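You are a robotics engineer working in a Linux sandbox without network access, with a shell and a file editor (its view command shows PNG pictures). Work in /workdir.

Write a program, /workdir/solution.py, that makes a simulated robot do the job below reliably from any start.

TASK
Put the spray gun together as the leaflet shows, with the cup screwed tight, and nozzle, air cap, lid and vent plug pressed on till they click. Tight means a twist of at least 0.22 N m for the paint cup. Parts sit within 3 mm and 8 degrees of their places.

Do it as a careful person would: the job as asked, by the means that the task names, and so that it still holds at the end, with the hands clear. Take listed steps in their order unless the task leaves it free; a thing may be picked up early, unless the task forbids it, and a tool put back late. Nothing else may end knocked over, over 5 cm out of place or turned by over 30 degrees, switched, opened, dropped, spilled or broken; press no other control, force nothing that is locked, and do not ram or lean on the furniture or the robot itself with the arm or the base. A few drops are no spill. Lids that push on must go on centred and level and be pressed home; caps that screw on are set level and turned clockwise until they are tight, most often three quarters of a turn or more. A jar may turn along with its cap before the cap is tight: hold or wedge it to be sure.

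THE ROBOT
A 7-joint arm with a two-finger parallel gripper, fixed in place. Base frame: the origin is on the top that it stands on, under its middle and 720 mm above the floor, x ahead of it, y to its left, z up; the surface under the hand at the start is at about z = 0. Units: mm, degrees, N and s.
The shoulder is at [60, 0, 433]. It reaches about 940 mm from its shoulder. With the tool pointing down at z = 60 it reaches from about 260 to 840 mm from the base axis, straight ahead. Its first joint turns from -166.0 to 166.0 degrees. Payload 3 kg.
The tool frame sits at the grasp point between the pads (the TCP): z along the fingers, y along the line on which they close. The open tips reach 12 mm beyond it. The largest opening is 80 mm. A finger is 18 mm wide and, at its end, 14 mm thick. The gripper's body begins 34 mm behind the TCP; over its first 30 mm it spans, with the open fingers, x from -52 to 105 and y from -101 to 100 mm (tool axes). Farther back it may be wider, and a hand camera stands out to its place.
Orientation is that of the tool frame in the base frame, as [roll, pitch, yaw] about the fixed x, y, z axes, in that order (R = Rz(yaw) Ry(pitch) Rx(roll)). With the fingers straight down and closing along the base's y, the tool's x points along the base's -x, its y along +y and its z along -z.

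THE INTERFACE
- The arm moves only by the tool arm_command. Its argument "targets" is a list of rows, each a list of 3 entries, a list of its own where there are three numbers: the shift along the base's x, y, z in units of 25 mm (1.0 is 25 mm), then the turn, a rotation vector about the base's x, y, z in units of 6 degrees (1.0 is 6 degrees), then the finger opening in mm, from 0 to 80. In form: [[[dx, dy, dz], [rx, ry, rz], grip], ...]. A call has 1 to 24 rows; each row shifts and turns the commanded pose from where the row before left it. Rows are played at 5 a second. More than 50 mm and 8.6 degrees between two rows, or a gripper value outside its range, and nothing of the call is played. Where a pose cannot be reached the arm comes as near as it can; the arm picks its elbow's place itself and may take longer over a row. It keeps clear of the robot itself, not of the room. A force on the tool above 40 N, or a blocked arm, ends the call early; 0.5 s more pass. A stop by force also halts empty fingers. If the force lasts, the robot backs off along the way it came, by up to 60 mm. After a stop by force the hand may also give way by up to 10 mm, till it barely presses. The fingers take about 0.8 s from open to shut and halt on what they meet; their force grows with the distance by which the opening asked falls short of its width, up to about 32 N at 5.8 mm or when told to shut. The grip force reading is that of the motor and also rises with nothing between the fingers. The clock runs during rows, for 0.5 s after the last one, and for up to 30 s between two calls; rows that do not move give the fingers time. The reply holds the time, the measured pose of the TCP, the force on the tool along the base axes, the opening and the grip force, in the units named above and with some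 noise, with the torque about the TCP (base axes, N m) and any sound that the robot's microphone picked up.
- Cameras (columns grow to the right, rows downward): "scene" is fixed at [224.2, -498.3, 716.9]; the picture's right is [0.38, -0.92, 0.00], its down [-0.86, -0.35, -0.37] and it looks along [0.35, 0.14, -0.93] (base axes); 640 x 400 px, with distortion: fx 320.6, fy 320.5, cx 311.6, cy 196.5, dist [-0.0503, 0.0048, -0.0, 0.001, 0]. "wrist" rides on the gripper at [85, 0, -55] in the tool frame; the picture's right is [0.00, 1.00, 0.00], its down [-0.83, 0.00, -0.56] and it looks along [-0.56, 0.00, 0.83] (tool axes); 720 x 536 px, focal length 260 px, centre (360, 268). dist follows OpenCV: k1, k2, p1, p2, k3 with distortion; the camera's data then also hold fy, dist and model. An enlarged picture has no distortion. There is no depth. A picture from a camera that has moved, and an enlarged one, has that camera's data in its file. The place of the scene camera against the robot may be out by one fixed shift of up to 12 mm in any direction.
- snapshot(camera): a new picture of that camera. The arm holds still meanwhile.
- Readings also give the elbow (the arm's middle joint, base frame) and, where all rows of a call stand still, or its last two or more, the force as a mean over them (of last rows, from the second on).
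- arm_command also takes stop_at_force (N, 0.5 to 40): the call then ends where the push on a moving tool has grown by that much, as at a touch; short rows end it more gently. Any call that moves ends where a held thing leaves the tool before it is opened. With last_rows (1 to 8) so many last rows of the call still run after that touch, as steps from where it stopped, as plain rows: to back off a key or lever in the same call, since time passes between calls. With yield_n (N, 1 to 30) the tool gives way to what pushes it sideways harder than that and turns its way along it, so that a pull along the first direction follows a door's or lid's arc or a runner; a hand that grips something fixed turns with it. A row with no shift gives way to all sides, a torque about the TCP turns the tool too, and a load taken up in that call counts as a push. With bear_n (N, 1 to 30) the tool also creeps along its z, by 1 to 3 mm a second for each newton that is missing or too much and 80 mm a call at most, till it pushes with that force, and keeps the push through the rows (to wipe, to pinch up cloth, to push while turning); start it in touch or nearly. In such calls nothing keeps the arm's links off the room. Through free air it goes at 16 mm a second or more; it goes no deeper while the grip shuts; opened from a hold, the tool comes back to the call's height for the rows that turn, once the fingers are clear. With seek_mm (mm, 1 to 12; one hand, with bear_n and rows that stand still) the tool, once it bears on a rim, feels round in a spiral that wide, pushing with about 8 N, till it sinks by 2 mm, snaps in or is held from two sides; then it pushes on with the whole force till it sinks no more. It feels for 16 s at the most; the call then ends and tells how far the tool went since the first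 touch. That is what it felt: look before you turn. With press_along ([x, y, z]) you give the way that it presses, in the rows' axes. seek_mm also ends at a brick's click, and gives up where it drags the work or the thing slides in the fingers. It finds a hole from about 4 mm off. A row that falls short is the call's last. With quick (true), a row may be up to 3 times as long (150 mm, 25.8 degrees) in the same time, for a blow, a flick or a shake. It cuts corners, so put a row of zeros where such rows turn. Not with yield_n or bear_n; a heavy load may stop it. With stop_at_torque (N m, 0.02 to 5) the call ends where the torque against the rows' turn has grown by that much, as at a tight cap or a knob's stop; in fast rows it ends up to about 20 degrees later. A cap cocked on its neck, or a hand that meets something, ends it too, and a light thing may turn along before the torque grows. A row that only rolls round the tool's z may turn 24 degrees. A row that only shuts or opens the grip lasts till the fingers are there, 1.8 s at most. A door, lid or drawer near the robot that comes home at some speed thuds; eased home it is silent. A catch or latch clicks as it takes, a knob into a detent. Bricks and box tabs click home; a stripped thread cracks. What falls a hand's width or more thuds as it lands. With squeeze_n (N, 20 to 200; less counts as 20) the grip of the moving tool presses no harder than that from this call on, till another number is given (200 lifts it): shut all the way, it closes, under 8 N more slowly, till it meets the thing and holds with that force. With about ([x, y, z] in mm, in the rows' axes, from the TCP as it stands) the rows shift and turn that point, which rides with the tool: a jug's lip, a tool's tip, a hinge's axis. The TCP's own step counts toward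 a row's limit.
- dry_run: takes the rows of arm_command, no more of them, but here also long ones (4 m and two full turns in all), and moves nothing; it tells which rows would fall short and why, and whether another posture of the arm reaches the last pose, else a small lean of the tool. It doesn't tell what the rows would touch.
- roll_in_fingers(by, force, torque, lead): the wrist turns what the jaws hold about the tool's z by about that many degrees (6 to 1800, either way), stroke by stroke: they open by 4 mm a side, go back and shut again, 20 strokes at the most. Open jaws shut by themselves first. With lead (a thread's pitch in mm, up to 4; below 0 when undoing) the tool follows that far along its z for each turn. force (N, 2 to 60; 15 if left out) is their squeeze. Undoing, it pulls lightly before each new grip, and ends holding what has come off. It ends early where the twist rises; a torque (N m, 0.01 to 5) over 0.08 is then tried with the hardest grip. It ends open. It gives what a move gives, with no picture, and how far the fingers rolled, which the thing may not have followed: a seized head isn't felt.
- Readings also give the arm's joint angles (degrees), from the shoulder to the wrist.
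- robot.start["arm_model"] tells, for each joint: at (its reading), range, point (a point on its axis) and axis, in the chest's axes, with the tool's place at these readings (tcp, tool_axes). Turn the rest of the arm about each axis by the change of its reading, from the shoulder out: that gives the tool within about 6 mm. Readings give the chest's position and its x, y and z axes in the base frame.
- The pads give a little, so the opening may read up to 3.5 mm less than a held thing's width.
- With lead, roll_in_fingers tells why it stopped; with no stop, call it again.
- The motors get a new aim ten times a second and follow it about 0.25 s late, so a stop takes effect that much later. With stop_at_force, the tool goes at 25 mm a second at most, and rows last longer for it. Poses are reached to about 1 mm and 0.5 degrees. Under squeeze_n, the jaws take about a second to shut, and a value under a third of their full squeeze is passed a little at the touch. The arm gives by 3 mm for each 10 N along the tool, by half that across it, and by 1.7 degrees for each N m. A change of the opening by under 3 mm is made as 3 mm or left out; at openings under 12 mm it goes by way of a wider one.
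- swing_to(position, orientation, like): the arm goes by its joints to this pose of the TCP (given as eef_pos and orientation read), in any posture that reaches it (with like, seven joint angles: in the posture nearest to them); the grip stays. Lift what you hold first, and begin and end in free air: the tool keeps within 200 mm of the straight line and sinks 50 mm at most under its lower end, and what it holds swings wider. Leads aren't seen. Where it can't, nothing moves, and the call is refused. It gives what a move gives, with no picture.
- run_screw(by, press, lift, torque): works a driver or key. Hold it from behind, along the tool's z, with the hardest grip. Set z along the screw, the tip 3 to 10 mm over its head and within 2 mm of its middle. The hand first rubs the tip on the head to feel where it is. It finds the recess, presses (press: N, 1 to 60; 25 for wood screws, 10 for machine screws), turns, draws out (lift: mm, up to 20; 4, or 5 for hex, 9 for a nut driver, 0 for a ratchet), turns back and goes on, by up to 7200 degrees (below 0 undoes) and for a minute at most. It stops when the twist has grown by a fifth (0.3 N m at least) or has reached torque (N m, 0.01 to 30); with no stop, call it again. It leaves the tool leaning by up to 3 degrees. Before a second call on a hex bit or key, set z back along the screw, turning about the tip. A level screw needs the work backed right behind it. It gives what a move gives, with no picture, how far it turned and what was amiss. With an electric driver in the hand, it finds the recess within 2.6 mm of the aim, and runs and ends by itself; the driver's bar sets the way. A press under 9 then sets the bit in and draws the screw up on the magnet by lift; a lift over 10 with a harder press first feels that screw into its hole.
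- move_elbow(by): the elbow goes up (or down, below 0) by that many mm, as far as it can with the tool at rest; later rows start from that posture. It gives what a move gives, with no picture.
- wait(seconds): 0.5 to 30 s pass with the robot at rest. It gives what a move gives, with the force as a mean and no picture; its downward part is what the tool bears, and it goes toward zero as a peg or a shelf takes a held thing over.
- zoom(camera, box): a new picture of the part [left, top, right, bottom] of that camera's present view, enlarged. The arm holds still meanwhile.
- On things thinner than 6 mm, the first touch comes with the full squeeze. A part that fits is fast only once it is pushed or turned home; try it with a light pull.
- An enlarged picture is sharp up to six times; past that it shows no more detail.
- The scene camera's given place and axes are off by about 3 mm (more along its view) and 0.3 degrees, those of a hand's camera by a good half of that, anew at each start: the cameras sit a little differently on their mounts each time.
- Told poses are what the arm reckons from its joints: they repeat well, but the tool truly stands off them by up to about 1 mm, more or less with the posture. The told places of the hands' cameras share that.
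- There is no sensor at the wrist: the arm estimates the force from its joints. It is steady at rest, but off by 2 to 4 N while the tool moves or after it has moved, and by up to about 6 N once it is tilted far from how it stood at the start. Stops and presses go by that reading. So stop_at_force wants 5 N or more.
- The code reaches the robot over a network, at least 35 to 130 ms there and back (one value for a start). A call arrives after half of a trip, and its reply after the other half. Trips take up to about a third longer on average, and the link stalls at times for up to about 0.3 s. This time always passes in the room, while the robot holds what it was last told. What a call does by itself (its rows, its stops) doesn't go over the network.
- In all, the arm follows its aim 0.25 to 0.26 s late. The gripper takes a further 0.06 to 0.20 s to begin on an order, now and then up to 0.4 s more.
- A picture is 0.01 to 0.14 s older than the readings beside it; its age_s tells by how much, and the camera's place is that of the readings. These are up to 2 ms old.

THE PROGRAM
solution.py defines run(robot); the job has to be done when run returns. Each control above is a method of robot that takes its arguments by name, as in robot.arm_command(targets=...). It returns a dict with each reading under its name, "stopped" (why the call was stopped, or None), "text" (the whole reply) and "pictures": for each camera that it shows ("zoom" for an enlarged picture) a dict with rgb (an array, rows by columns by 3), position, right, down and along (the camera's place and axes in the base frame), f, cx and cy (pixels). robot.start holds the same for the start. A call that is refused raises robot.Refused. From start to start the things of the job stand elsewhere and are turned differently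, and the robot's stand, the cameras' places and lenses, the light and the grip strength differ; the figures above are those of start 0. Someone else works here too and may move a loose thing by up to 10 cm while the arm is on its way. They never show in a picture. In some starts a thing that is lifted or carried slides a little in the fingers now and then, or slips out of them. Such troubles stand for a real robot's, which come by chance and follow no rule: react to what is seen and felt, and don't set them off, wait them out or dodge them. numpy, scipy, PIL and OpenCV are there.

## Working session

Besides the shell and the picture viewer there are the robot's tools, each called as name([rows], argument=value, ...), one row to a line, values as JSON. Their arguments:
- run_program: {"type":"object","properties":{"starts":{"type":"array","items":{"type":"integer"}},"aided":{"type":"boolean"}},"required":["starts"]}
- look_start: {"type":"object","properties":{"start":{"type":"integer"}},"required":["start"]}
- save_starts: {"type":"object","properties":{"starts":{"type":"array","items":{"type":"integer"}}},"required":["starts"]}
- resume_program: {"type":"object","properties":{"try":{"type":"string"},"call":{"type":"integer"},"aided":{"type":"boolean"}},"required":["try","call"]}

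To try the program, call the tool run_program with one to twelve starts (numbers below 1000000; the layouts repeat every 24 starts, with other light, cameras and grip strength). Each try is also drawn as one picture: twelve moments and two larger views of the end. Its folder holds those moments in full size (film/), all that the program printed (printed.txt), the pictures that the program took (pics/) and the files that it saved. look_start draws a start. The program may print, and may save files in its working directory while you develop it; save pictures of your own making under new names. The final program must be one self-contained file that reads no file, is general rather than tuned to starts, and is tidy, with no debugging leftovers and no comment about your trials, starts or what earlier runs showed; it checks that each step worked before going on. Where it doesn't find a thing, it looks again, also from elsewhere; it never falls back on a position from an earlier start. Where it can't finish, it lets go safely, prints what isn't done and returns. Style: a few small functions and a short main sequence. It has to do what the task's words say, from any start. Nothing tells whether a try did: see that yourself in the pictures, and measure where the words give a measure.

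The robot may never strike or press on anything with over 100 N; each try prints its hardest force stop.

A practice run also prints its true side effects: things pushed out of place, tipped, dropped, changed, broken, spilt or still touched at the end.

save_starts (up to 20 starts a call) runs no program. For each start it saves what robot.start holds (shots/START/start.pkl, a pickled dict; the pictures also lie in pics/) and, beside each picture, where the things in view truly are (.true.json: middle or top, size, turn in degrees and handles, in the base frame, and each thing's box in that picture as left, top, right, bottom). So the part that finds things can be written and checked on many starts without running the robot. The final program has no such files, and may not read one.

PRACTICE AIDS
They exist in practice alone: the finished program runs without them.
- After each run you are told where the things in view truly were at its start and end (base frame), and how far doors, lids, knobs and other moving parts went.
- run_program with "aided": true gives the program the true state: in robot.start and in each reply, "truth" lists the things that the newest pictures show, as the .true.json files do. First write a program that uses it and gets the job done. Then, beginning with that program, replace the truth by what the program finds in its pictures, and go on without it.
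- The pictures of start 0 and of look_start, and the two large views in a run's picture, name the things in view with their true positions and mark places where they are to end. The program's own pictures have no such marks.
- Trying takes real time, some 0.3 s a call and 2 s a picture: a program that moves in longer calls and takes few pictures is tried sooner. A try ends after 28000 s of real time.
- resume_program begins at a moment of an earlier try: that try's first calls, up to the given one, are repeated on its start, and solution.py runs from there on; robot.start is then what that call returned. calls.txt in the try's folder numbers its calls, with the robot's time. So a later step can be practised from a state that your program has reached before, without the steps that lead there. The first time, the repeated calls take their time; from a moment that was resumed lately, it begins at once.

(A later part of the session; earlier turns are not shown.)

```bash
cd /workdir && ls src dev && wc -l src/*.py && cat src/10_geometry.py src/20_kinematics.py src/30_room.py
```

```text
dev:
base.py
build.sh
bundle.py
collect.py
collect2.py
drops.py
ed.py
exp.py
expbase.py
fin.py
hooks.py
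ins.py
kin.py
leaflet.png
leaftab.py
lg.sh
lib.py
meas.py
mos.py
probe.py
sh.py
sheet.py
slips.py
snaps.py
src_v1
src_v2
tile.py
truthtab.py
x1.py
x2.py

src:
10_geometry.py
20_kinematics.py
30_room.py
35_picture.py
36_shapes.py
37_models.py
38_bench.py
39_parts.py
40_arm.py
45_finding.py
50_planning.py
60_looking.py
65_handling.py
70_assembling.py
80_main.py
   105 src/10_geometry.py
   124 src/20_kinematics.py
   189 src/30_room.py
    66 src/35_picture.py
   145 src/36_shapes.py
    30 src/37_models.py
    49 src/38_bench.py
   136 src/39_parts.py
   212 src/40_arm.py
   184 src/45_finding.py
   232 src/50_planning.py
   285 src/60_looking.py
   186 src/65_handling.py
   192 src/70_assembling.py
    40 src/80_main.py
  2175 total
"""Put the spray gun together: nozzle, air cap, strainer, seal, cup, sieve, lid, vent plug.

Units are mm, N and degrees (joint angles in radians). A pose is a 4 x 4 matrix.
"""
from collections import Counter, namedtuple
from contextlib import suppress
from copy import copy
from functools import cached_property
from operator import itemgetter

import cv2
import numpy as np
from scipy.linalg import block_diag
from scipy.spatial.transform import Rotation

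X, Y, Z = np.eye(3)
BASE = np.eye(4)


class Trouble(Exception):
    """A step did not go as planned."""


class NoWay(Trouble):
    """The arm finds no way to a place."""


# ---------------------------------------------------------------- geometry

def norm(v):
    return np.linalg.norm(v, axis=-1)


def unit(v):
    v = np.asarray(v, float)
    return v / np.maximum(norm(v), 1e-9)[..., None]


def heading(degrees):
    return np.array([np.cos(np.radians(degrees)), np.sin(np.radians(degrees)), 0.0])


def angle_between(a, b):
    return np.degrees(np.arccos(np.clip((unit(a) * unit(b)).sum(-1), -1, 1)))


def shift(offset):
    pose = np.eye(4)
    pose[:3, 3] = offset
    return pose


def spin(axis, degrees):
    pose = np.eye(4)
    pose[:3, :3] = Rotation.from_rotvec(np.multiply(axis, degrees), degrees=True).as_matrix()
    return pose


def frame(origin, z, x=None):
    """The pose at origin with this z axis, and its x axis as near to x as can be."""
    z = unit(z)
    if x is None or norm(np.cross(z, x)) < 1e-6:
        x = X if abs(z[0]) < 0.9 else Y
    y = unit(np.cross(z, x))
    pose = shift(origin)
    pose[:3, :3] = np.column_stack([np.cross(y, z), y, z])
    return pose


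def inverse(pose):
    return np.linalg.inv(pose)


def carry(pose, points):
    """Points given in the pose's frame, in the outer frame."""
    return np.asarray(points, float) @ pose[:3, :3].T + pose[:3, 3]


def local(pose, points):
    """Points of the outer frame, in the pose's frame."""
    return (np.asarray(points, float) - pose[:3, 3]) @ pose[:3, :3]


def difference(start, end):
    """The shift and the rotation vector (degrees) that lead from one pose to the other."""
    turn = Rotation.from_matrix(end[:3, :3] @ start[:3, :3].T).as_rotvec(degrees=True)
    return end[:3, 3] - start[:3, 3], turn


def moved(pose, move, turn):
    """The pose, shifted and turned about its own origin by a rotation vector (degrees)."""
    return shift(pose[:3, 3] + move) @ spin(turn, 1) @ shift(-pose[:3, 3]) @ pose


def in_steps(start, end, step, turn):
    """The poses after start on the straight way to end, at most step mm and turn degrees apart."""
    move, rotation = difference(start, end)
    count = int(max(norm(move) / step, norm(rotation) / turn)) + 1
    return [moved(start, move * k / count, rotation * k / count) for k in range(1, count + 1)]


def grid(*values):
    return np.stack(np.meshgrid(*values, indexing="ij"), -1).reshape(-1, len(values)).astype(float)


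# ---------------------------------------------------------------- the arm's kinematics and shape

SHOULDER = np.array([60.0, 0.0, 433.0])
UPPER_ARM = np.array([82.5, 0.0, 316.0])
FOREARM = np.array([-82.5, 0.0, 384.0])
WRIST_TO_TCP = np.array([-88.0, 0.0, 207.0])
JOINT_AXES = (2, 1, 2, 1, 2, 1, 2)
JOINT_RANGE = np.radians([[-164, 164], [-99, 99], [-164, 164], [6, 174], [-164, 164], [-33, 179], [-209, 119]])

# Balls (x, y, z, radius) that fill each link, in that link's frame.
LINK_BALLS = [np.array(balls, float) for balls in (
    [(0, 0, -190, 60), (0, 0, -130, 58), (0, -30, -60, 58), (0, -70, 0, 58), (0, 0, 0, 58)],
    [(0, 70, 0, 58), (0, 35, 60, 58), (0, 0, 120, 58), (0, 0, 180, 58)],
    [(0, 0, 235, 58), (45, 30, 280, 55), (82, 55, 316, 55)],
    [(0, 0, 0, 55), (0, -55, 0, 55), (-40, -30, 40, 55), (-82, 0, 75, 58), (-82, 0, 120, 58)],
    [(0, 0, -230, 58), (0, 35, -190, 50), (0, 70, -150, 40), (0, 85, -110, 36), (0, 90, -70, 36),
     (0, 85, -30, 42), (0, 80, 0, 50), (0, 35, 0, 52)],
    [(0, 0, 0, 54), (-45, 0, 0, 52), (-52, 0, -38, 48), (-90, 0, -45, 52), (-88, 0, -10, 50), (-88, 0, 25, 50)])]
HAND_BALLS = np.vstack([
    grid([-16, 0, 16], np.linspace(-96, 96, 15), [-39], [8]),
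    grid([0], np.linspace(-80, 80, 7), [-58, -84], [27]),
    grid([-47], [-14, 0, 14], [-50], [8]), grid([-40], [-8, 8], [-58, -72], [17]),
    grid([91], [-7, 7], [-62], [20]),
    [(65, 0, -78, 11), (45, 0, -86, 11), (0, 0, -135, 54), (0, -55, -127, 30), (0, -78, -122, 24), (0, 70, -118, 16),
     (0, 92, -105, 16)]])
FINGER_BALLS = np.vstack([
    grid([-4.5, 0, 4.5], [0, 7, 14], [12], [0]), grid([-9, 9], np.linspace(0, 14, 4), [12, 6, 0, -7], [0]),
    grid([-3, 3], [7], [5, -3], [6]), grid([-4, 4], [15], [-14], [7]), grid([-4, 4], [20], [-26], [8])])


def twist(frames, axis, angle):
    """Rotation matrices, turned about one of their own axes."""
    i, j = (axis + 1) % 3, (axis + 2) % 3
    cos, sin = np.cos(angle)[:, None], np.sin(angle)[:, None]
    out = frames.copy()
    out[..., i] = cos * frames[..., i] + sin * frames[..., j]
    out[..., j] = cos * frames[..., j] - sin * frames[..., i]
    return out


def link_frames(postures):
    """Axes and origins of the seven links for an array of postures; the last is the tool."""
    axes, frames = [], np.tile(np.eye(3), (len(postures), 1, 1))
    for axis, angle in zip(JOINT_AXES, postures.T):
        frames = twist(frames, axis, angle)
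        axes.append(frames)
    shoulder = np.tile(SHOULDER, (len(postures), 1))
    elbow = shoulder + axes[2] @ UPPER_ARM
    wrist = elbow + axes[3] @ FOREARM
    return axes, [shoulder, shoulder, shoulder, elbow, wrist, wrist, wrist + axes[5] @ WRIST_TO_TCP]


def postures_for(pose):
    """The postures that reach a tool pose, sampled over the last joint."""
    q7 = np.radians(np.arange(-205.0, 118.0, 4.0))
    sixth = twist(np.tile(pose[:3, :3], (len(q7), 1, 1)), 2, -q7)
    reach = pose[:3, 3] - sixth @ WRIST_TO_TCP - SHOULDER
    a, b = norm(UPPER_ARM), norm(FOREARM)
    seen = np.einsum("nij,ni->nj", sixth, reach)
    with np.errstate(invalid="ignore"):
        q4 = np.radians(angle_between(UPPER_ARM, FOREARM)) + np.arccos((norm(reach) ** 2 - a * a - b * b) / (2 * a * b))
        across = UPPER_ARM[0] * np.cos(q4) - UPPER_ARM[2] * np.sin(q4) + FOREARM[0]
        along = UPPER_ARM[0] * np.sin(q4) + UPPER_ARM[2] * np.cos(q4) + FOREARM[2]
        roll = np.arcsin(-seen[:, 1] / across)
    found = []
    for q5 in (roll, np.pi - roll):
        q6 = np.arctan2(across * np.cos(q5), along) - np.arctan2(seen[:, 0], seen[:, 2])
        third = twist(twist(twist(sixth, 1, -q6), 2, -q5), 1, -q4)
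        for side in (1, -1):
            q1 = np.arctan2(side * third[:, 1, 2], side * third[:, 0, 2])
            q2 = side * np.arccos(np.clip(third[:, 2, 2], -1, 1))
            q3 = np.arctan2(side * third[:, 2, 1], -side * third[:, 2, 0])
            found.append(np.column_stack([q1, q2, q3, q4, q5, q6, q7]))
    found = np.vstack(found)
    middle = JOINT_RANGE.mean(1)
    found = (found[np.isfinite(found).all(1)] - middle + np.pi) % (2 * np.pi) - np.pi + middle
    return found[joint_room(found) > 0]


def joint_room(postures):
    """How far the nearest joint limit is, in degrees."""
    return np.degrees(np.minimum(postures - JOINT_RANGE[:, 0], JOINT_RANGE[:, 1] - postures).min(-1))


def follow(postures, pose):
    """Move the postures as little as possible to a tool pose nearby; tells which of them got there."""
    for _ in range(6):
        axes, origins = link_frames(postures)
        hinges = [frames[:, :, axis] for frames, axis in zip(axes, JOINT_AXES)]
        jacobian = np.stack([np.hstack([np.cross(hinge, origins[6] - origin), 200 * hinge])
                             for hinge, origin in zip(hinges, origins)], -1)
        turn = Rotation.from_matrix(pose[:3, :3] @ axes[6].transpose(0, 2, 1)).as_rotvec()
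        error = np.hstack([pose[:3, 3] - origins[6], 200 * turn])
        normal = jacobian @ jacobian.transpose(0, 2, 1) + 30 * np.eye(6)
        step = (jacobian.transpose(0, 2, 1) @ np.linalg.solve(normal, error[..., None]))[..., 0]
        postures = postures + step / np.maximum(1, np.abs(step).max(1, keepdims=True) / 0.3)
    return postures, norm(error) < 1.0


def hand_balls(opening):
    """The hand and both fingers as balls in the tool frame."""
    finger = FINGER_BALLS + [0, opening / 2, 0, 0]
    return np.vstack([HAND_BALLS, finger, finger * [1, -1, 1, 1]])


def link_balls(postures, tool_balls):
    """For each link, the centres (postures, balls, 3) and the radii of its balls."""
    return [(np.einsum("nij,kj->nki", frames, balls[:, :3]) + origin[:, None], balls[:, 3])
            for frames, origin, balls in zip(*link_frames(postures), LINK_BALLS + [tool_balls])]


def link_margin(postures):
    """The room to leave round the links: more with the wrist bent back, where a swing may end in another posture."""
    return 8 + 24 * np.clip(-np.degrees(postures[:, 5]) / 8, 0, 1)


def strain(postures):
    """A cost that favours postures with the elbow up, a straight wrist and room at the limits."""
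    room = np.degrees(np.minimum(postures - JOINT_RANGE[:, 0], JOINT_RANGE[:, 1] - postures))
    cramped = (np.maximum(0, 1 - room / [25, 15, 25, 12, 25, 20, 25]) ** 2).sum(1)
    stretched = np.maximum(0, 1 - (np.degrees(postures[:, 3]) - 27) / 25) ** 2
    return 3 * cramped + 3 * stretched + 0.25 * postures[:, 2] ** 2 + 0.2 * postures[:, 4] ** 2


# ---------------------------------------------------------------- obstacles and paths

Block = namedtuple("Block", "pose half round")


def box(pose, low, high):
    low, high = np.array(low, float), np.array(high, float)
    return Block(pose @ shift((low + high) / 2), (high - low) / 2, False)


def rod(pose, start, end, radius):
    start, end = np.array(start, float), np.array(end, float)
    return Block(pose @ frame((start + end) / 2, end - start), np.array([radius, radius, norm(end - start) / 2]), True)


def block_distance(block, points):
    p = np.abs(local(block.pose, points))
    if block.round:
        over = np.column_stack([np.hypot(p[:, 0], p[:, 1]), p[:, 2]]) - block.half[1:]
    else:
        over = p - block.half
    return norm(np.maximum(over, 0)) + np.minimum(over.max(1), 0)


def gap_to(blocks, centres, radii, far=40.0):
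    """For each set of balls (sets, balls, 3), its clearance from the blocks, up to far."""
    points, radii = centres.reshape(-1, 3), np.tile(radii, len(centres))
    low, high = (points - radii[:, None] - far).T.copy(), (points + radii[:, None] + far).T.copy()
    gaps = np.full(len(points), far)
    for block in blocks:
        middle, extent = block.pose[:3, 3], np.abs(block.pose[:3, :3]) @ block.half
        near = np.flatnonzero(low[2] < middle[2] + extent[2])
        for k in range(3):
            near = near[(low[k, near] < middle[k] + extent[k]) & (high[k, near] > middle[k] - extent[k])]
        if len(near):
            gaps[near] = np.minimum(gaps[near], block_distance(block, points[near]) - radii[near])
    return gaps.reshape(len(centres), -1).min(1)


def shadowed(eye, points, blocks):
    """Which points lie behind one of the blocks, seen from the eye."""
    hidden = np.zeros(len(points), bool)
    for block in blocks:
        start, ends = local(block.pose, eye), local(block.pose, points)
        with np.errstate(divide="ignore", invalid="ignore"):
            times = (np.array([-block.half, block.half])[:, None] - start) / (ends - start)
        enter, leave = times.min(0).max(1), times.max(0).min(1)
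        hidden |= (enter < leave) & (leave > 0) & (enter < 1)
    return hidden


STAND = [box(BASE, (-198, -130, 72), (149, 219, 101)), rod(BASE, (10, 0, 0), (10, 0, 75), 115),
         rod(BASE, (-160, 172, 100), (-160, 172, 1300), 28), rod(BASE, (-160, 172, 100), (-160, 172, 116), 46),
         rod(BASE, (60, 0, 100), (60, 0, 245), 100), box(BASE, (-98, -92, 100), (70, 92, 200))]
CLUTTER_HEIGHT = 40.0


class Room:
    """Everything that the arm has to keep clear of, as named lists of blocks, and the tool poses that did no good."""

    def __init__(self, scene_camera):
        self.things = {"stand": STAND, "table": [box(BASE, (-2000, -2000, -200), (2000, 2000, 0))],
                       "scene camera": [box(shift(scene_camera), (-45, -45, -35), (45, 45, 400))]}
        self.failed, self.random = [], np.random.default_rng(0)

    def blocks(self, without=()):
        return [block for name, blocks in self.things.items() if name not in without for block in blocks]

    def reluctance(self, poses):
        """A cost for tool poses that are like those that did no good."""
        costs = np.zeros(len(poses))
        for old in self.failed:
            costs += 4 * np.exp(-np.square((poses - old)[:, :3] / [0.5, 0.5, 0.5, 18]).sum((1, 2)))
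        return costs

    def tool_gap(self, poses, balls, without=()):
        """The clearance of balls that ride on the tool, for an array of tool poses."""
        if not len(poses):
            return np.zeros(0)
        centres = np.einsum("nij,kj->nki", poses[:, :3, :3], balls[:, :3]) + poses[:, None, :3, 3]
        return gap_to(self.blocks(without), centres, balls[:, 3], far=15.0)

    def arm_gap(self, postures, tool_balls, with_tool=True):
        """The clearance of the arm from the room and from itself, for an array of postures."""
        links = link_balls(postures, tool_balls)

        def joined(*which):
            return np.concatenate([links[k][0] for k in which], 1), np.concatenate([links[k][1] for k in which])

        def apart(one, other):
            return (norm(one[0][:, :, None] - other[0][:, None]) - one[1][:, None] - other[1]).min((1, 2))

        big = tool_balls[:, 3] > 10
        hand = links[6][0][:, big], links[6][1][big]
        gaps = [gap_to(self.blocks(), *joined(2, 3, 4, 5)) - link_margin(postures),
                apart(joined(4, 5), joined(0, 1)), apart(hand, joined(0, 1, 2, 3)) - 5,
                apart(hand, (links[4][0][:, :4], links[4][1][:4])) + 10]
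        if with_tool:
            gaps.append(gap_to(self.blocks(), *links[6]))
        return np.min(gaps, 0)

    def gaps_along(self, posture, poses, tool_balls, with_tool=True):
        """The clearance of the arm in a posture, and at each of the poses as it moves straight on through them."""
        postures = [posture[None]]
        for pose in poses:
            postures.append(follow(postures[-1], pose)[0])
        return self.arm_gap(np.vstack(postures), tool_balls, with_tool)

    def route(self, start, goal, tool_balls):
        """Postures between which the arm can swing freely from start to goal, or None."""
        def gap(postures):
            axes, origins = link_frames(postures)
            lowest = (axes[6][:, 2] @ tool_balls[:, :3].T - tool_balls[:, 3]).min(1) + origins[6][:, 2]
            return np.minimum(self.arm_gap(postures, tool_balls), np.maximum(lowest - CLUTTER_HEIGHT, 3))

        at_ends = gap(np.array([start, goal]))

        def free(a, b):
            steps = np.linspace(a, b, int(np.degrees(np.abs(b - a).max()) / 1.5) + 2)
            from_ends = np.degrees(np.abs(steps[:, None] - [start, goal]).max(2))
            needed = np.minimum(18.0, (at_ends - 1.5 + 0.5 * from_ends).min(1))
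            return all((gap(steps[k]) >= needed[k]).all() for k in (slice(2, None, 5), slice(None)) if len(steps[k]))

        path = [start, goal] if free(start, goal) else self.grow_trees(start, goal, free)
        if path is None:
            return None
        short = [0]
        while short[-1] < len(path) - 1:
            here = short[-1]
            short.append(next(k for k in range(len(path) - 1, here, -1) if k == here + 1 or free(path[here], path[k])))
        return [path[k] for k in short]

    def grow_trees(self, start, goal, free):
        """Grow a tree of postures from each end until the two meet."""
        trees = [[[start]], [[goal]]]
        for count in range(1, 700):
            own, other = trees[count % 2], trees[1 - count % 2]
            aim = start + self.random.random() * (goal - start) + self.random.normal(0, 0.35 + count / 500, 7)
            aim = np.clip(aim, JOINT_RANGE[:, 0] + 0.08, JOINT_RANGE[:, 1] - 0.08)
            branch = min(own, key=lambda b: norm(b[-1] - aim))
            new = branch[-1] + unit(aim - branch[-1]) * min(norm(aim - branch[-1]), self.random.uniform(0.2, 0.9))
            if not free(branch[-1], new):
                continue
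            own.append(branch + [new])
            for meeting in sorted(other, key=lambda b: norm(b[-1] - new))[:2]:
                if free(new, meeting[-1]):
                    path = own[-1] + meeting[::-1]
                    return path if count % 2 == 0 else path[::-1]
        return None

    def low_way(self, start, end, turn, tool_balls):
        """Tool poses from start to end, turning as given and no higher than the things in between ask for, or None."""
        move = end[:3, 3] - start[:3, 3]
        shares = np.linspace(0, 1, int(max(norm(move[:2]) / 19, norm(turn) / 6)) + 2)
        poses = np.array([moved(start, share * move, share * turn) for share in shares])
        poses[:, 2, 3] = CLUTTER_HEIGHT - (poses[:, 2, :3] @ tool_balls[:, :3].T - tool_balls[:, 3]).min(1)
        blocked = np.arange(len(poses))
        for _ in range(35):
            blocked = blocked[self.tool_gap(poses[blocked], tool_balls) < 14]
            poses[blocked, 2, 3] += 10
        heights = np.concatenate([[start[2, 3]], poses[:, 2, 3], [end[2, 3]]])
        apart = np.abs(np.arange(len(heights)) - np.arange(1, len(heights) - 1)[:, None])
        poses[:, 2, 3] = (heights - 18 * np.maximum(apart - 1, 0)).max(1)
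        way = [start] + [pose for a, b in zip([start, *poses], [*poses, end]) for pose in in_steps(a, b, 27, 7)]
        gaps = self.tool_gap(np.array(way), tool_balls)
        return way if gaps.min() > min(6, gaps[0], gaps[-1]) - 1 else None

    def postures_along(self, poses, tool_balls, first=None):
        """The postures from which straight moves lead through the poses, the postures they end in, and their costs."""
        first = postures = postures_for(poses[0]) if first is None else first
        costs = strain(first)
        for k, pose in enumerate(poses):
            if not len(postures):
                break
            after, there = follow(postures, pose) if k else (postures, True)
            gaps = self.arm_gap(after, tool_balls, with_tool=False)
            good = there & (joint_room(after) > 2.5) & (gaps > 0) & (np.abs(after - postures).max(1) < 0.8)
            costs = np.maximum(costs, strain(after) + np.maximum(0, 1 - gaps / 20))
            first, postures, costs = first[good], after[good], costs[good]
        return first, postures, costs


def is_gentle(start, goal):
    """Whether the tool stays near the straight line in a swing from one posture to the other."""
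    tool = link_frames(np.linspace(start, goal, 13))[1][6]
    straight = np.linspace(tool[0], tool[-1], 13)
    return norm(tool - straight).max() < 110 and tool[:, 2].min() > straight[:, 2].min() - 25
```

```bash
cd /workdir && cat src/50_planning.py src/60_looking.py
```

```text
# ---------------------------------------------------------------- choosing how to take and set a part

BACK_OFF = 42.0
LIFT = 14.0
STAND_OFF = 35.0

# The poses in which a part may be let go, the direction from which it comes, and from how far it is guided.
Goal = namedtuple("Goal", "poses out depth is_seat")
Plan = namedtuple("Plan", "cost tool opening posture held")


def tilt_cost(pose):
    return (angle_between(pose[..., :3, 2], -Z) / 75) ** 2


def backed(tool, distance):
    return tool @ shift((0, 0, -distance))


def hovering(tool):
    return shift(LIFT * Z) @ backed(tool, BACK_OFF)


def least_gaps(room, ways, part, opening, width):
    """For each way (ways, poses, 4, 4), the least clearance of the fingers and of the hand's body along it."""
    fingers = np.vstack([hand_balls(opening)[len(HAND_BALLS):], hand_balls(width)[len(HAND_BALLS):]])
    return [room.tool_gap(ways.reshape(-1, 4, 4), balls, [part.name]).reshape(len(ways), -1).min(1)
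            for balls in (fingers, HAND_BALLS)]


def seat_goal(part, seat):
    poses = [seat @ upright(part.seat.proud) @ spin(Z, roll) for roll in part.rolls]
    return Goal(np.array(poses), seat[:3, 2], part.seat.clear, True)


def remoteness(points):
    """How far points lie outside the ring round the robot where it works best."""
    return np.maximum(0, np.abs(norm((points - SHOULDER)[:, :2]) - 490) - 110)


def table_goal(room, bench, part, tilt, near):
    """The goal of letting a part go at this tilt on an open spot of the table, near a point."""
    spots = carry(bench.gun, grid(np.arange(-420, 421, 20), np.arange(-280, 121, 20), [0]))
    space = gap_to(room.blocks(["table", part.name]), (spots + 30 * Z)[:, None], np.zeros(1), far=150.0)
    space -= remoteness(spots) + norm(spots - near) / 10
    spot = spots[np.argmax(space)]
    poses = [shift(spot + Z) @ spin(Z, yaw) @ part.lying(tilt) @ spin(Z, roll)
             for yaw in range(0, 360, 30) for roll in (0, 180)]
    return Goal(np.array(poses), Z, 0.0, False)


def ways_to_set(room, part, goal, held, least=0.2):
    """Options (cost, poses) for bringing a held part to its goal and taking the hand away."""
    tools = goal.poses @ inverse(held)
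    out = [shift(goal.out * distance) @ tools for distance in np.linspace(goal.depth + STAND_OFF, 0, 5)]
    back = [backed(tools, distance) for distance in (12, 28, BACK_OFF)]
    fingers, body = least_gaps(room, np.stack(out + back, 1), part, part.width + 8, part.width)
    costs = tilt_cost(tools) + np.maximum(0, 1 - fingers / 2) + 2 * np.maximum(0, 1 - body / 10)
    return [(costs[k], [out[0][k], out[2][k], tools[k], back[-1][k]])
            for k in np.flatnonzero((fingers > least) & (body > least + 2))]


def spread_of(room, part, pose, gripped, grasps, for_seat):
    """Of grasps that differ only by a shift, a spread of those that keep the hand off the table and the gun."""
    helds = np.array([grasp.held for grasp in grasps])
    tools = gripped @ inverse(helds)
    tips = grid([-9, 9], [-part.width / 2 - 17, part.width / 2 + 17], [-7, 12], [1]).T
    good = (tools @ tips)[:, 2].min(1) > carry(pose, part.skin)[:, 2].min() + 0.6
    if for_seat:
        good &= (inverse(helds) @ tips)[:, 2].min(1) > part.band[0] - part.seat.proud
    picked = []
    for k in np.flatnonzero(good):
        if len(picked) < 14 and (norm(helds[picked, :3, 3] - helds[k, :3, 3]) > max(2, part.length / 12)).all():
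            picked.append(k)
    return [grasps[k] for k, gap in zip(picked, room.tool_gap(tools[picked], HAND_BALLS, [part.name])) if gap > 2]


def ways_to_take(room, part, pose, gripped, grasps):
    """Those of the grasps that are free, as (cost, tool pose, opening).

    The part lies at pose, and the closing fingers bring it to the pose gripped.
    """
    if not grasps:
        return []
    tools, skin = gripped @ inverse([grasp.held for grasp in grasps]), carry(pose, part.skin)
    costs = room.reluctance(tools) + [grasp.cost for grasp in grasps]
    between = local(tools[0], skin)
    between = between[(np.abs(between[:, 0]) < 12) & (between[:, 2] < 13)]
    width = max(part.width, 2 * np.abs(between[:, 1]).max(initial=0))
    ways = np.stack([backed(tools, distance) for distance in (0, 5, 10, 16, 24, 33)]
                    + [shift(LIFT * Z) @ tools, hovering(tools)], 1)
    hand = hand_balls(width + 1.5)
    centres = np.einsum("nwij,kj->nwki", ways[:, :6, :3, :3], hand[:, :3]) + ways[:, :6, None, :3, 3]
    own = gap_to(part.blocks(pose), centres.reshape(len(tools), -1, 3), np.tile(hand[:, 3], 6), far=1.0)
    carried = np.array([room.tool_gap(way[-2:], part.balls(grasp.held), [part.name]).min()
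                        for grasp, way in zip(grasps, ways)])
    resting = min(0, gap_to(room.blocks([part.name]), skin[None], np.zeros(len(skin)))[0])
    found = []
    for opening, extra in ((min(80.0, width + 12), 0.0), (width + 5, 1.0)):
        fingers, body = least_gaps(room, ways, part, opening, part.width)
        beside = least_gaps(room, shift(3 * Z) @ ways[:, :4], part, opening, part.width)[0]
        total = (costs + extra + np.maximum(0, 1 - fingers / 1.5) + 3 * np.maximum(0, 1 - beside / 3.5)
                 + 3 * np.maximum(0, 1 - body / 12))
        free = (fingers > 0.5) & (body > 1) & (own > 0.5) & (carried > resting - 1) & (width < 75)
        found += [(total[k], tools[k], opening) for k in np.flatnonzero(free)]
    return sorted(found, key=itemgetter(0))


def within_reach(tool):
    wrist = local(tool, SHOULDER) + WRIST_TO_TCP[2] * Z
    return np.hypot(norm(wrist[:2]) + WRIST_TO_TCP[0], wrist[2]) < norm(UPPER_ARM) + norm(FOREARM) + 12


def attitudes(part, pose, loose):
    """(cost, lean, gripped pose) for each way of setting the hand over a part, the likeliest first.

    With loose, the fingers may also come down askew or off centre, and turn or push the part as they shut.
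    """
    standing = abs(pose[2, 2]) > 0.99
    level = pose if standing else frame(pose[:3, 3], pose[:3, 2], np.cross(Z, pose[:3, 2]))
    poses = [(0.0, level @ spin(Z, roll)) for roll in range(0, 360, 10 if standing else 5)]
    if loose:
        middle = carry(pose, Z * sum(part.band[:2]) / 2)
        askew = [(abs(skew) / 20, shift(middle) @ spin(Z, skew) @ shift(-middle) @ level @ spin(Z, roll))
                 for skew in range(-90, 91, 15) for roll in (0, 180)]
        poses += [(cost + abs(offset) / 6, turned @ shift(offset * X))
                  for cost, turned in (poses if standing else askew)
                  for offset in (0, -15, 15, -28, 28) if cost or offset]
    found = []
    for lean, grasps in part.grasps.items():
        release = inverse(grasps[0].held)
        for cost, gripped in poses:
            tool = gripped @ release
            if tool[2, 2] < -0.2 and abs(tool[2, 1]) < 0.7 and within_reach(tool):
                total = cost + abs(lean - part.leans[0]) / 40 + tilt_cost(tool) + 3 * abs(tool[2, 1])
                found.append((total, lean, gripped))
    return sorted(found, key=itemgetter(0))


def plan_taking(arm, part, pose, goal, loose=False):
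    """The best ways to take a part so that it can also be brought to the goal."""
    plans, setting, failures, enough = [], {}, Counter(), np.inf
    for base, lean, gripped in attitudes(part, pose, loose):
        if base > enough:
            break
        if failures[lean] > (40 if part is CAP else 8) or goal.is_seat and lean > part.leans[1]:
            continue
        grasps = spread_of(arm.room, part, pose, gripped, part.grasps[lean], goal.is_seat)
        for cost, tool, opening in ways_to_take(arm.room, part, pose, gripped, grasps)[:3]:
            held = inverse(tool) @ (pose if part is CAP and goal.is_seat else gripped)
            key = tuple(np.round(held[:3] * [10, 10, 10, 0.3]).ravel())
            if key not in setting:
                set_down = arm.choose(ways_to_set(arm.room, part, goal, held), hand_balls(part.width), effort=3)
                setting[key] = set_down[0][0] if set_down else np.inf
            if np.isinf(setting[key]):
                failures[lean] += 1
                continue
            way_down = [hovering(tool), backed(tool, 20), tool]
            for total, _, posture in arm.choose([(base + cost, way_down)], hand_balls(80)):
                plans.append(Plan(total + setting[key], tool, opening, posture, held))
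                enough = min(enough, total - min(cost, 3.5) - 0.2 + (setting[key] if part is CAP else 0))
            break
    return sorted(plans, key=lambda plan: plan.cost)


DOWNWARD = np.array([spin(X, 180) @ spin(Z, turn) @ spin(Y, tilt)
                     for turn, tilt in grid(range(0, 360, 15), (-28, -15, 0, 15, 28, 35, 42, 50))])


def openness(room, part, middle):
    """How much room the hand and the fingers have round a part whose middle is at that point."""
    tools = shift(middle + 8 * Z) @ DOWNWARD[::3]
    gaps = np.where([within_reach(tool) for tool in tools], room.tool_gap(tools, HAND_BALLS[::-2], [part.name]), -50)
    beside = gap_to(room.blocks(["table", part.name]), middle[None, None], np.array([part.radius]), far=20.0)[0]
    return 3 * np.log(np.exp(gaps / 12).mean()) + beside / 10


def open_runs(room, part, pose):
    """The free shifts of a part along the table, with what each gains in openness, the best first."""
    blocks, skin, runs = room.blocks(["table", part.name]), carry(pose, part.skin) + Z, []
    before = openness(room, part, part.middle(pose))
    for bearing in range(0, 360, 15):
        moves = np.arange(0, 121, 10)[:, None] * heading(bearing)
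        gaps = gap_to(blocks, skin + moves[:, None], np.zeros(len(skin)))
        runs += [(openness(room, part, part.middle(pose) + moves[k]) - before - k / 20, moves[k])
                 for k in (3, 5, 8, 12) if gaps[:k + 1].min() > min(0, gaps[0]) - 2]
    return sorted((run for run in runs if run[0] > 0.6), key=itemgetter(0), reverse=True)


def ways_to_push(room, part, pose, move, opening, side):
    """Options (cost, poses) for pushing a part along the table with the finger on that side, or with both (side 0)."""
    way, skin, hand = unit(move), carry(pose, part.skin), hand_balls(opening)
    starts, across = frame(0 * Z, Z, way) @ DOWNWARD, np.cross(Z, way)
    tips = hand[(hand[:, 3] == 0) & (side * hand[:, 1] >= 0), :3] @ starts[:, :3, :3].transpose(0, 2, 1)
    heights = skin[:, 2].min() + 0.6 * min(17.0, part.width, np.ptp(skin[:, 2])) - tips[..., 2].min(1)
    low = tips[..., 2] + heights[:, None] < max(skin[:, 2].max(), skin[:, 2].min() + 8)
    behind = (skin @ way).min() - 3 - np.where(low, tips @ way, -np.inf).max(1)
    aside = (part.middle(pose) - np.average(tips, 1, np.dstack([low] * 3))) @ across
    starts[:, :3, 3] = np.column_stack([behind, aside, heights]) @ [way, across, Z]
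    closing, pointing = starts[:, :3, 1], starts[:, :3, 2]
    costs = tilt_cost(starts) + 3 * (pointing @ way) ** 2 + 2 * np.abs(closing @ way * (closing @ across))
    offsets = (0, -3, 3, -6, 6) if side else (0, -5, 5, -10, 10)
    starts = np.concatenate([shift(offset * across) @ starts for offset in offsets])
    costs = np.concatenate([costs + abs(offset) / 12 + abs(side) / 2 for offset in offsets]) + room.reluctance(starts)
    ways = np.stack([backed(starts, distance) for distance in (BACK_OFF, 20, 8)]
                    + [shift(share ** 2 * move) @ starts for share in np.linspace(0, 1, 9)]
                    + [backed(shift(move) @ starts, BACK_OFF)], 1)
    for step, balls in ((3, hand[::7]), (11, hand[::7]), (3, hand), (5, hand), (2, hand), (1, hand)):
        free = room.tool_gap(ways[:, step], balls, [part.name] * (step > 3)) > 0.5
        ways, costs = ways[free], costs[free]
    ways, costs = ways[np.argsort(costs)[:80]], np.sort(costs)[:80]
    if not len(ways):
        return []
    fingers, body = least_gaps(room, ways, part, opening, opening)
    costs += 2 * np.maximum(0, 1 - fingers / 3) + 3 * np.maximum(0, 1 - body / 12)
    return [(costs[k], list(ways[k, [0, 3, 9, 11, 12]]))
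            for k in np.argsort(costs) if fingers[k] > 0.7 and body[k] > 2][:25]


def plan_pushing(arm, part, pose):
    """The best ways to push a part to where it can be taken, as (cost, opening, poses)."""
    found = []
    for gain, move in open_runs(arm.room, part, pose):
        if found and -2 * gain > min(found, key=itemgetter(0))[0] - 1:
            break
        for opening, side in ((0, 0), (80, 1), (80, -1)):
            options = ways_to_push(arm.room, part, pose, move, opening, side)
            found += [(cost - 2 * gain, opening, options[k][1])
                      for cost, k, _ in arm.choose(options, hand_balls(opening), 2)]
    return sorted(found, key=itemgetter(0))


# ---------------------------------------------------------------- looking at the work

GOOD_FIT = 0.5
SLIP_TURNS = (0, -15, 15, -35, 35)


class Job:
    """The arm, and what is known of the work: the poses of the loose parts and of those on the gun."""

    def __init__(self, robot):
        self.room = Room(robot.start["pictures"]["scene"]["position"])
        self.arm = Arm(robot, self.room)
        self.bench = None
        self.loose, self.mounted = {}, {}

    def seat(self, part):
        return self.bench.gun @ part.seat.pose

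    def forget(self, part):
        for known in (self.loose, self.mounted):
            known.pop(part, None)
        self.room.things.pop(part.name, None)

    def note(self, part, pose, known):
        self.forget(part)
        known[part] = pose
        self.room.things[part.name] = part.blocks(pose)

    def covers(self, *without):
        """The blocks that can hide things on the table."""
        return self.room.blocks(["table", "fixtures", "wall", *(part.name for part in [*self.loose, *without])])

    def assembly(self, without):
        """The lathes of the gun and of the parts on it, in the gun's frame."""
        return GUN.lathes + [lathe.at(inverse(self.bench.gun) @ pose) for part, pose in self.mounted.items()
                             if part is not without for lathe in part.shape.lathes]


def go_to_view(arm, points, distance, covers=(), weights=None, tilt=0.0, axis=Z):
    """Bring the hand camera to where it sees the points from about that tilt off the axis, with little in the way."""
    target, options = (points.min(0) + points.max(0)) / 2, []
    for slant, side in [(0, 0)] + [(slant, side) for slant in (15, 30, 45, 60) for side in range(0, 360, 30)]:
        look = carry(spin(heading(side), slant), -Z)
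        hidden = np.average(shadowed(target - look * distance, points, covers), weights=weights)
        cost = abs(angle_between(-look, axis) - tilt) / (15 if tilt < 45 else 5) + 12 * hidden
        options += [(cost, [tool_for_view(target, look, heading(up), distance)]) for up in range(0, 360, 30)]
    gaps = arm.room.tool_gap(np.array([poses[0] for _, poses in options]), arm.balls())
    arm.go_to_best([option for option, gap in zip(options, gaps) if gap > 12])


def calibrate_camera(arm):
    """Find how the hand camera really sits on the tool, from the finger pads."""
    for _ in range(3):
        mount, share = mount_from_pads(arm.picture(carry(arm.pose, grid([-9, 9], [-56, 56], [-8, 12]))))
        if share > 0.6:
            arm.mount = mount
            return
        arm.line(arm.pose @ spin(Z, 25))


def find_gun(arm):
    """The rough pose of the gun: glimpsed from afar, and confirmed from above."""
    pictures = [Picture(shot) for shot in arm.robot.start["pictures"].values()]
    for bearing in (0, 50, -50, 100, -100, 0):
        glimpses = [matches[0] for picture in pictures for matches in gun_sightings(picture)]
        glimpses.sort(key=lambda seen: -seen.score)
        for glimpse in [seen for seen in glimpses if seen.score > 0.15 and norm(seen.pose[:3, 3]) < 950][:3]:
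            around = glimpse.pose[:3, 3] + grid([-130, 130], [-130, 130], [110])
            go_to_view(arm, around, 330)
            picture = arm.picture(around)
            found = [confirmed(matches, GUN, picture, (5, 5, 0.5, 0.05, 0.05, 6), 7)
                     for matches in gun_sightings(picture)[:3]]
            if found and max(seen.share for seen in found) > 0.45:
                return max(found, key=lambda seen: seen.share).pose
        go_to_view(arm, 480 * heading(bearing)[None], 560)
        pictures = [arm.picture(), Picture(arm.call("snapshot", camera="scene")["pictures"]["scene"])]
    raise Trouble("the gun was not found")


def measure_gun(job):
    """Measure the gun closely, from three sides of one place above it."""
    arm, gun, pictures = job.arm, job.bench.gun, []
    above = frame(carry(gun, 215 * Z), -Z, gun[:3, 0])
    options = [(abs(start) % 90 / 45, [above @ spin(Z, start + turn) for turn in range(-90, 91, 30)])
               for start in range(0, 360, 45)]
    options = [option for option in options if job.room.tool_gap(np.array(option[1]), arm.balls()).min() > 10]
    for pose in options[arm.go_to_best(options)][1][::3]:
        arm.move(pose, turn=20)
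        pictures.append(arm.picture(carry(gun, grid([-100, 50], [-18, 18], [110, 162]))))
    gun, share = fit(GUN, gun, pictures, (3, 3, 2, 0.05, 0.05, 2), 4)
    if share < 0.45:
        raise Trouble("the gun could not be measured")
    job.bench = Bench(job.room, gun)


def measure_leaflet(job):
    """Take the colour of the table, and find the leaflet, which stands somewhere behind the gun."""
    arm, gun = job.arm, job.bench.gun
    job.room.things["leaflet"] = [box(gun @ shift((0, 90, 0)) @ LEAFLET_SLOPE, (-330, 0, 0), (330, 200, 305))]
    table = carry(gun, grid(np.arange(-450, 450, 15), np.arange(-280, 120, 15), [0]))
    for tilt in (0, 25, 40):
        go_to_view(arm, carry(gun, grid([-250, 0, 250], [-100, 200], [0])), 520, tilt=tilt)
        picture = arm.picture()
        columns, rows = picture.project(table[picture.shows(table, STAND)]).astype(int).T
        arm.table_colour = picture.table_colour = np.median(picture.rgb[rows, columns], 0)
        leaflet = find_leaflet(picture, gun)
        if leaflet.score > 0.3:
            job.room.things["leaflet"] = leaflet_blocks(leaflet.pose)
            return


def is_another(job, part, pose, eye):
    """Whether what looks like this part at a pose is one of the other parts that are known to lie there."""
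    sight = unit(part.middle(pose) - eye)
    return any(norm(np.cross(sight, other.middle(there) - eye)) < 0.8 * max(other.size, part.size)
               for other, there in job.loose.items() if other is not part)


def identify(job, picture, parts):
    """Note those of the parts that a picture shows; what looks like two of them goes to the better match."""
    found = [(seen, part) for part in parts for seen in part_sightings(picture, part, job.bench, job.covers())]
    for seen, part in sorted(found, key=lambda pair: -pair[0].score):
        if seen.score > 0.42 and part not in job.loose and not is_another(job, part, seen.pose, picture.eye):
            seen = seen if seen.score > 0.64 else look_closely(job, part, seen.pose)
            if seen:
                job.note(part, seen.pose, job.loose)


def look_closely(job, part, pose):
    """Look for a part round a pose, from near by and from more than one side if need be."""
    for tilt in (10, 40):
        go_to_view(job.arm, carry(pose, part.skin), 200, job.covers(part), tilt=tilt)
        seen = best_sighting(job, part, job.arm.picture(part.corners(pose, 25)))
        if seen.score > 0.56:
            return seen
    return None


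def best_sighting(job, part, picture):
    found = part_sightings(picture, part, job.bench, job.covers(part))
    return best([seen for seen in found if not is_another(job, part, seen.pose, picture.eye)] + [Sighting(0.0, BASE)])


def survey(job, parts):
    """Look over the table, the likeliest stretches first, till the parts are found."""
    plan = grid(np.arange(-630, 661, 30), np.arange(-370, 421, 30), [12])
    spots = carry(job.bench.gun, plan)
    worth = np.where((np.abs(plan[:, 0]) < 470) & (plan[:, 1] > -290) & (plan[:, 1] < 200), 1.0, 0.1)
    if len(parts) == 1:
        worth += 8 * (norm((spots - job.arm.pose[:3, 3])[:, :2]) < 150)
    worth *= ~shadowed(carry(job.bench.gun, (0, -100, 500)), spots, job.room.things["leaflet"] + STAND[1:])
    nearby = norm(spots[:, None] - spots) < 230
    for _ in range(16):
        missing = [part for part in parts if part not in job.loose]
        if not missing:
            return
        near = nearby[np.argmax(nearby @ worth)]
        try:
            go_to_view(job.arm, spots[near], 440, job.covers(), worth[near] ** 2)
            picture = job.arm.picture(spots[near])
            worth[picture.shows(spots, job.covers())] *= 0.1
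            identify(job, picture, missing)
        except Trouble as trouble:
            print("A view was left out:", trouble)
        worth[near] *= 0.7


def grounded(part, pose, height, eye):
    """The pose, moved along the line of sight till the part's lowest point is at that height."""
    sight = part.middle(pose) - eye
    return shift(sight / sight[2] * (height - carry(pose, part.skin)[:, 2].min())) @ pose


def leaning_too(picture, part, pose, covers):
    """The best fit near a pose, which may also be that the part leans on something."""
    middle, height = part.middle(pose), carry(pose, part.skin)[:, 2].min()
    found = [sighting(picture, part, pose, (2, 2, 0.3, 1, 1, 4), 3.5, covers)]
    for tilt, side in grid((12, 26), range(0, 360, 45)):
        guess = grounded(part, shift(middle) @ spin(heading(side), tilt) @ shift(-middle) @ pose, height, picture.eye)
        seen = sighting(picture, part, guess, (2, 2, 0.5, 6, 6, 6), 3.5, covers, doubt=0.08)
        found.append(seen._replace(pose=grounded(part, seen.pose, height, picture.eye)))
    return best(found)


def look_before_taking(job, part):
    """Bring the pose of a loose part up to date, with the hand right over it."""
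    pose = job.loose[part]
    for margin in (8, 45):
        picture = job.arm.picture(part.corners(pose, margin))
        seen, afresh = leaning_too(picture, part, pose, job.covers(part)), best_sighting(job, part, picture)
        if afresh.score > 0.4:
            afresh = leaning_too(picture, part, afresh.pose, job.covers(part))
            seen = afresh if afresh.score > seen.score + (0.12 if seen.share > 0.75 else 0.04) else seen
        if seen.share > 0.55:
            rolled = with_horns(picture, seen.pose) if part is CAP else None
            job.note(part, seen.pose if rolled is None else rolled, job.loose)
            return
    job.forget(part)
    raise Trouble("it is no longer where it was")


def slipped(arm, turn, slide):
    """The pose of the part in the hand if it has turned between the pads, and slid along and across its axis."""
    low, high, _ = arm.part.band
    pivot = carry(arm.held, Z * np.clip(local(arm.held, PAD_MIDDLE)[2], low + 2, high - 2))
    along = arm.held[:3, 2]
    move = slide @ np.array([along, np.cross(Y, along)])
    return arm.pose @ shift(pivot + move) @ spin(Y, turn) @ shift(-pivot) @ arm.held


def look_in_hand(job):
    """Measure how the part sits in the fingers; tells whether it could be made out."""
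    arm, part = job.arm, job.arm.part
    pose = arm.pose @ arm.held
    picture = arm.picture(part.corners(pose, 6))
    options = dict(covers=job.room.things["gun"], size_doubt=0.1 / part.radius, axes=arm.pose)
    seen = sighting(picture, part, pose, (1, 0.5, 1, 1, 6, 1), 2.5, **options)
    doubt = 0.06 if seen.share > GOOD_FIT and norm(part.middle(seen.pose) - part.middle(pose)) < 1.5 else -0.03
    guesses = [slipped(arm, turn, slide) for turn in SLIP_TURNS for slide in ((0, 0), (5, 0), (-5, 0), (0, 5), (0, -5))]
    seen = best([seen] + [sighting(picture, part, guess, (3, 1, 3, 3, 10, 3), 3.5, doubt=doubt, **options)
                          for guess in guesses + [seen.pose]])
    if seen.share < 0.4:
        return False
    rolled = with_horns(picture, seen.pose) if part is CAP else seen.pose
    arm.held = inverse(arm.pose) @ (seen.pose if rolled is None else rolled)
    return rolled is not None


def look_at_seat(job, part):
    """The seat of a part as the hand camera sees it from where it is, and the picture that shows it."""
    arm, gun, seat = job.arm, job.bench.gun, job.seat(part)
    picture = arm.picture(carry(seat, grid([-30, 30], [-30, 30], [-30, part.length + 10])))
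    covers = part.blocks(arm.pose @ arm.held if arm.part else job.mounted.get(part, seat))
    aside = 0.3 + angle_between(arm.pose[:3, 2], -Z) / 120
    shape = Shape(job.assembly(part), blocks=GUN.blocks)
    seen, share = fit(shape, gun, [picture], (aside, aside, 0.8, 0.03, 0.03, 0.1), 2.2, covers)
    return (seen @ part.seat.pose if share > 0.3 else seat), picture


def look_on_gun(job, part):
    """The pose of a part on the gun, relative to its seat, or None if it is not seen there."""
    arm = job.arm
    seat, picture = look_at_seat(job, part)
    expected = arm.proud_of(seat) if arm.part else 0.0

    def fitted(guess, doubt, *arguments, **options):
        screens = [lathe.at(inverse(guess) @ seat @ inverse(part.seat.pose)) for lathe in job.assembly(part)]
        shape = Shape(part.shape.lathes, screens=screens)
        pose, share = fit(shape, guess, [picture], *arguments, **options)
        return share - doubt, pose, shape

    found = [fitted(seat @ upright(proud), 0.005 * abs(proud - expected), (0.4, 0.4, 2, 3, 3, 4), 2.2, axes=seat)
             for proud in np.arange(0, part.seat.meets + 1, 3)]
    share, pose, shape = max(found, key=itemgetter(0))
    if arm.part:
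        found = [fitted(slipped(arm, turn, (slide, 0)), 0.06 + 0.01 * slide, (1, 0.7, 1, 2, 8, 2), 3, axes=arm.pose)
                 for turn in SLIP_TURNS for slide in (0, 3, 6)]
    elif share < 0.68:
        found = [fitted(seat @ upright(proud) @ spin(heading(side), tilt), 0.06, (1.5, 1.5, 2, 7, 7, 4), 3, axes=seat)
                 for proud, tilt in ((part.seat.meets - 3, 13), (part.seat.meets, 26)) for side in range(0, 360, 45)]
    least = overlap(picture, part, pose, ()) - 0.02
    found = [other for other in found if other[0] > share and overlap(picture, part, other[1], ()) > least]
    share, pose, shape = max(found, key=itemgetter(0), default=(share, pose, shape))
    colour = coloured(picture, part, shape, pose)
    rolled = with_horns(picture, pose) if part is CAP else None
    if share > 0.55 and colour > 0.1 or share > 0.35 and (colour > 0.5 or arm.part):
        return inverse(seat) @ (pose if rolled is None else rolled)
    return None


def inspect(job, part, afresh=False):
    """Look from near by and from the side for a part on the gun, and note where it is; tells whether it is there."""
    arm, seat = job.arm, job.seat(part)
    sight = carry(arm.pose, arm.mount[:3, 3]) - part.middle(seat)
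    if afresh or norm(sight) > 220 or not 35 < angle_between(sight, seat[:3, 2]) < 75 or arm.opening < 80:
        arm.grip(80)
        go_to_view(arm, part.middle(seat)[None], 170, tilt=60 if afresh else 50, axis=seat[:3, 2])
    seen = look_on_gun(job, part)
    if seen is None:
        job.forget(part)
    else:
        job.note(part, seat @ seen, job.mounted)
    return seen is not None
```

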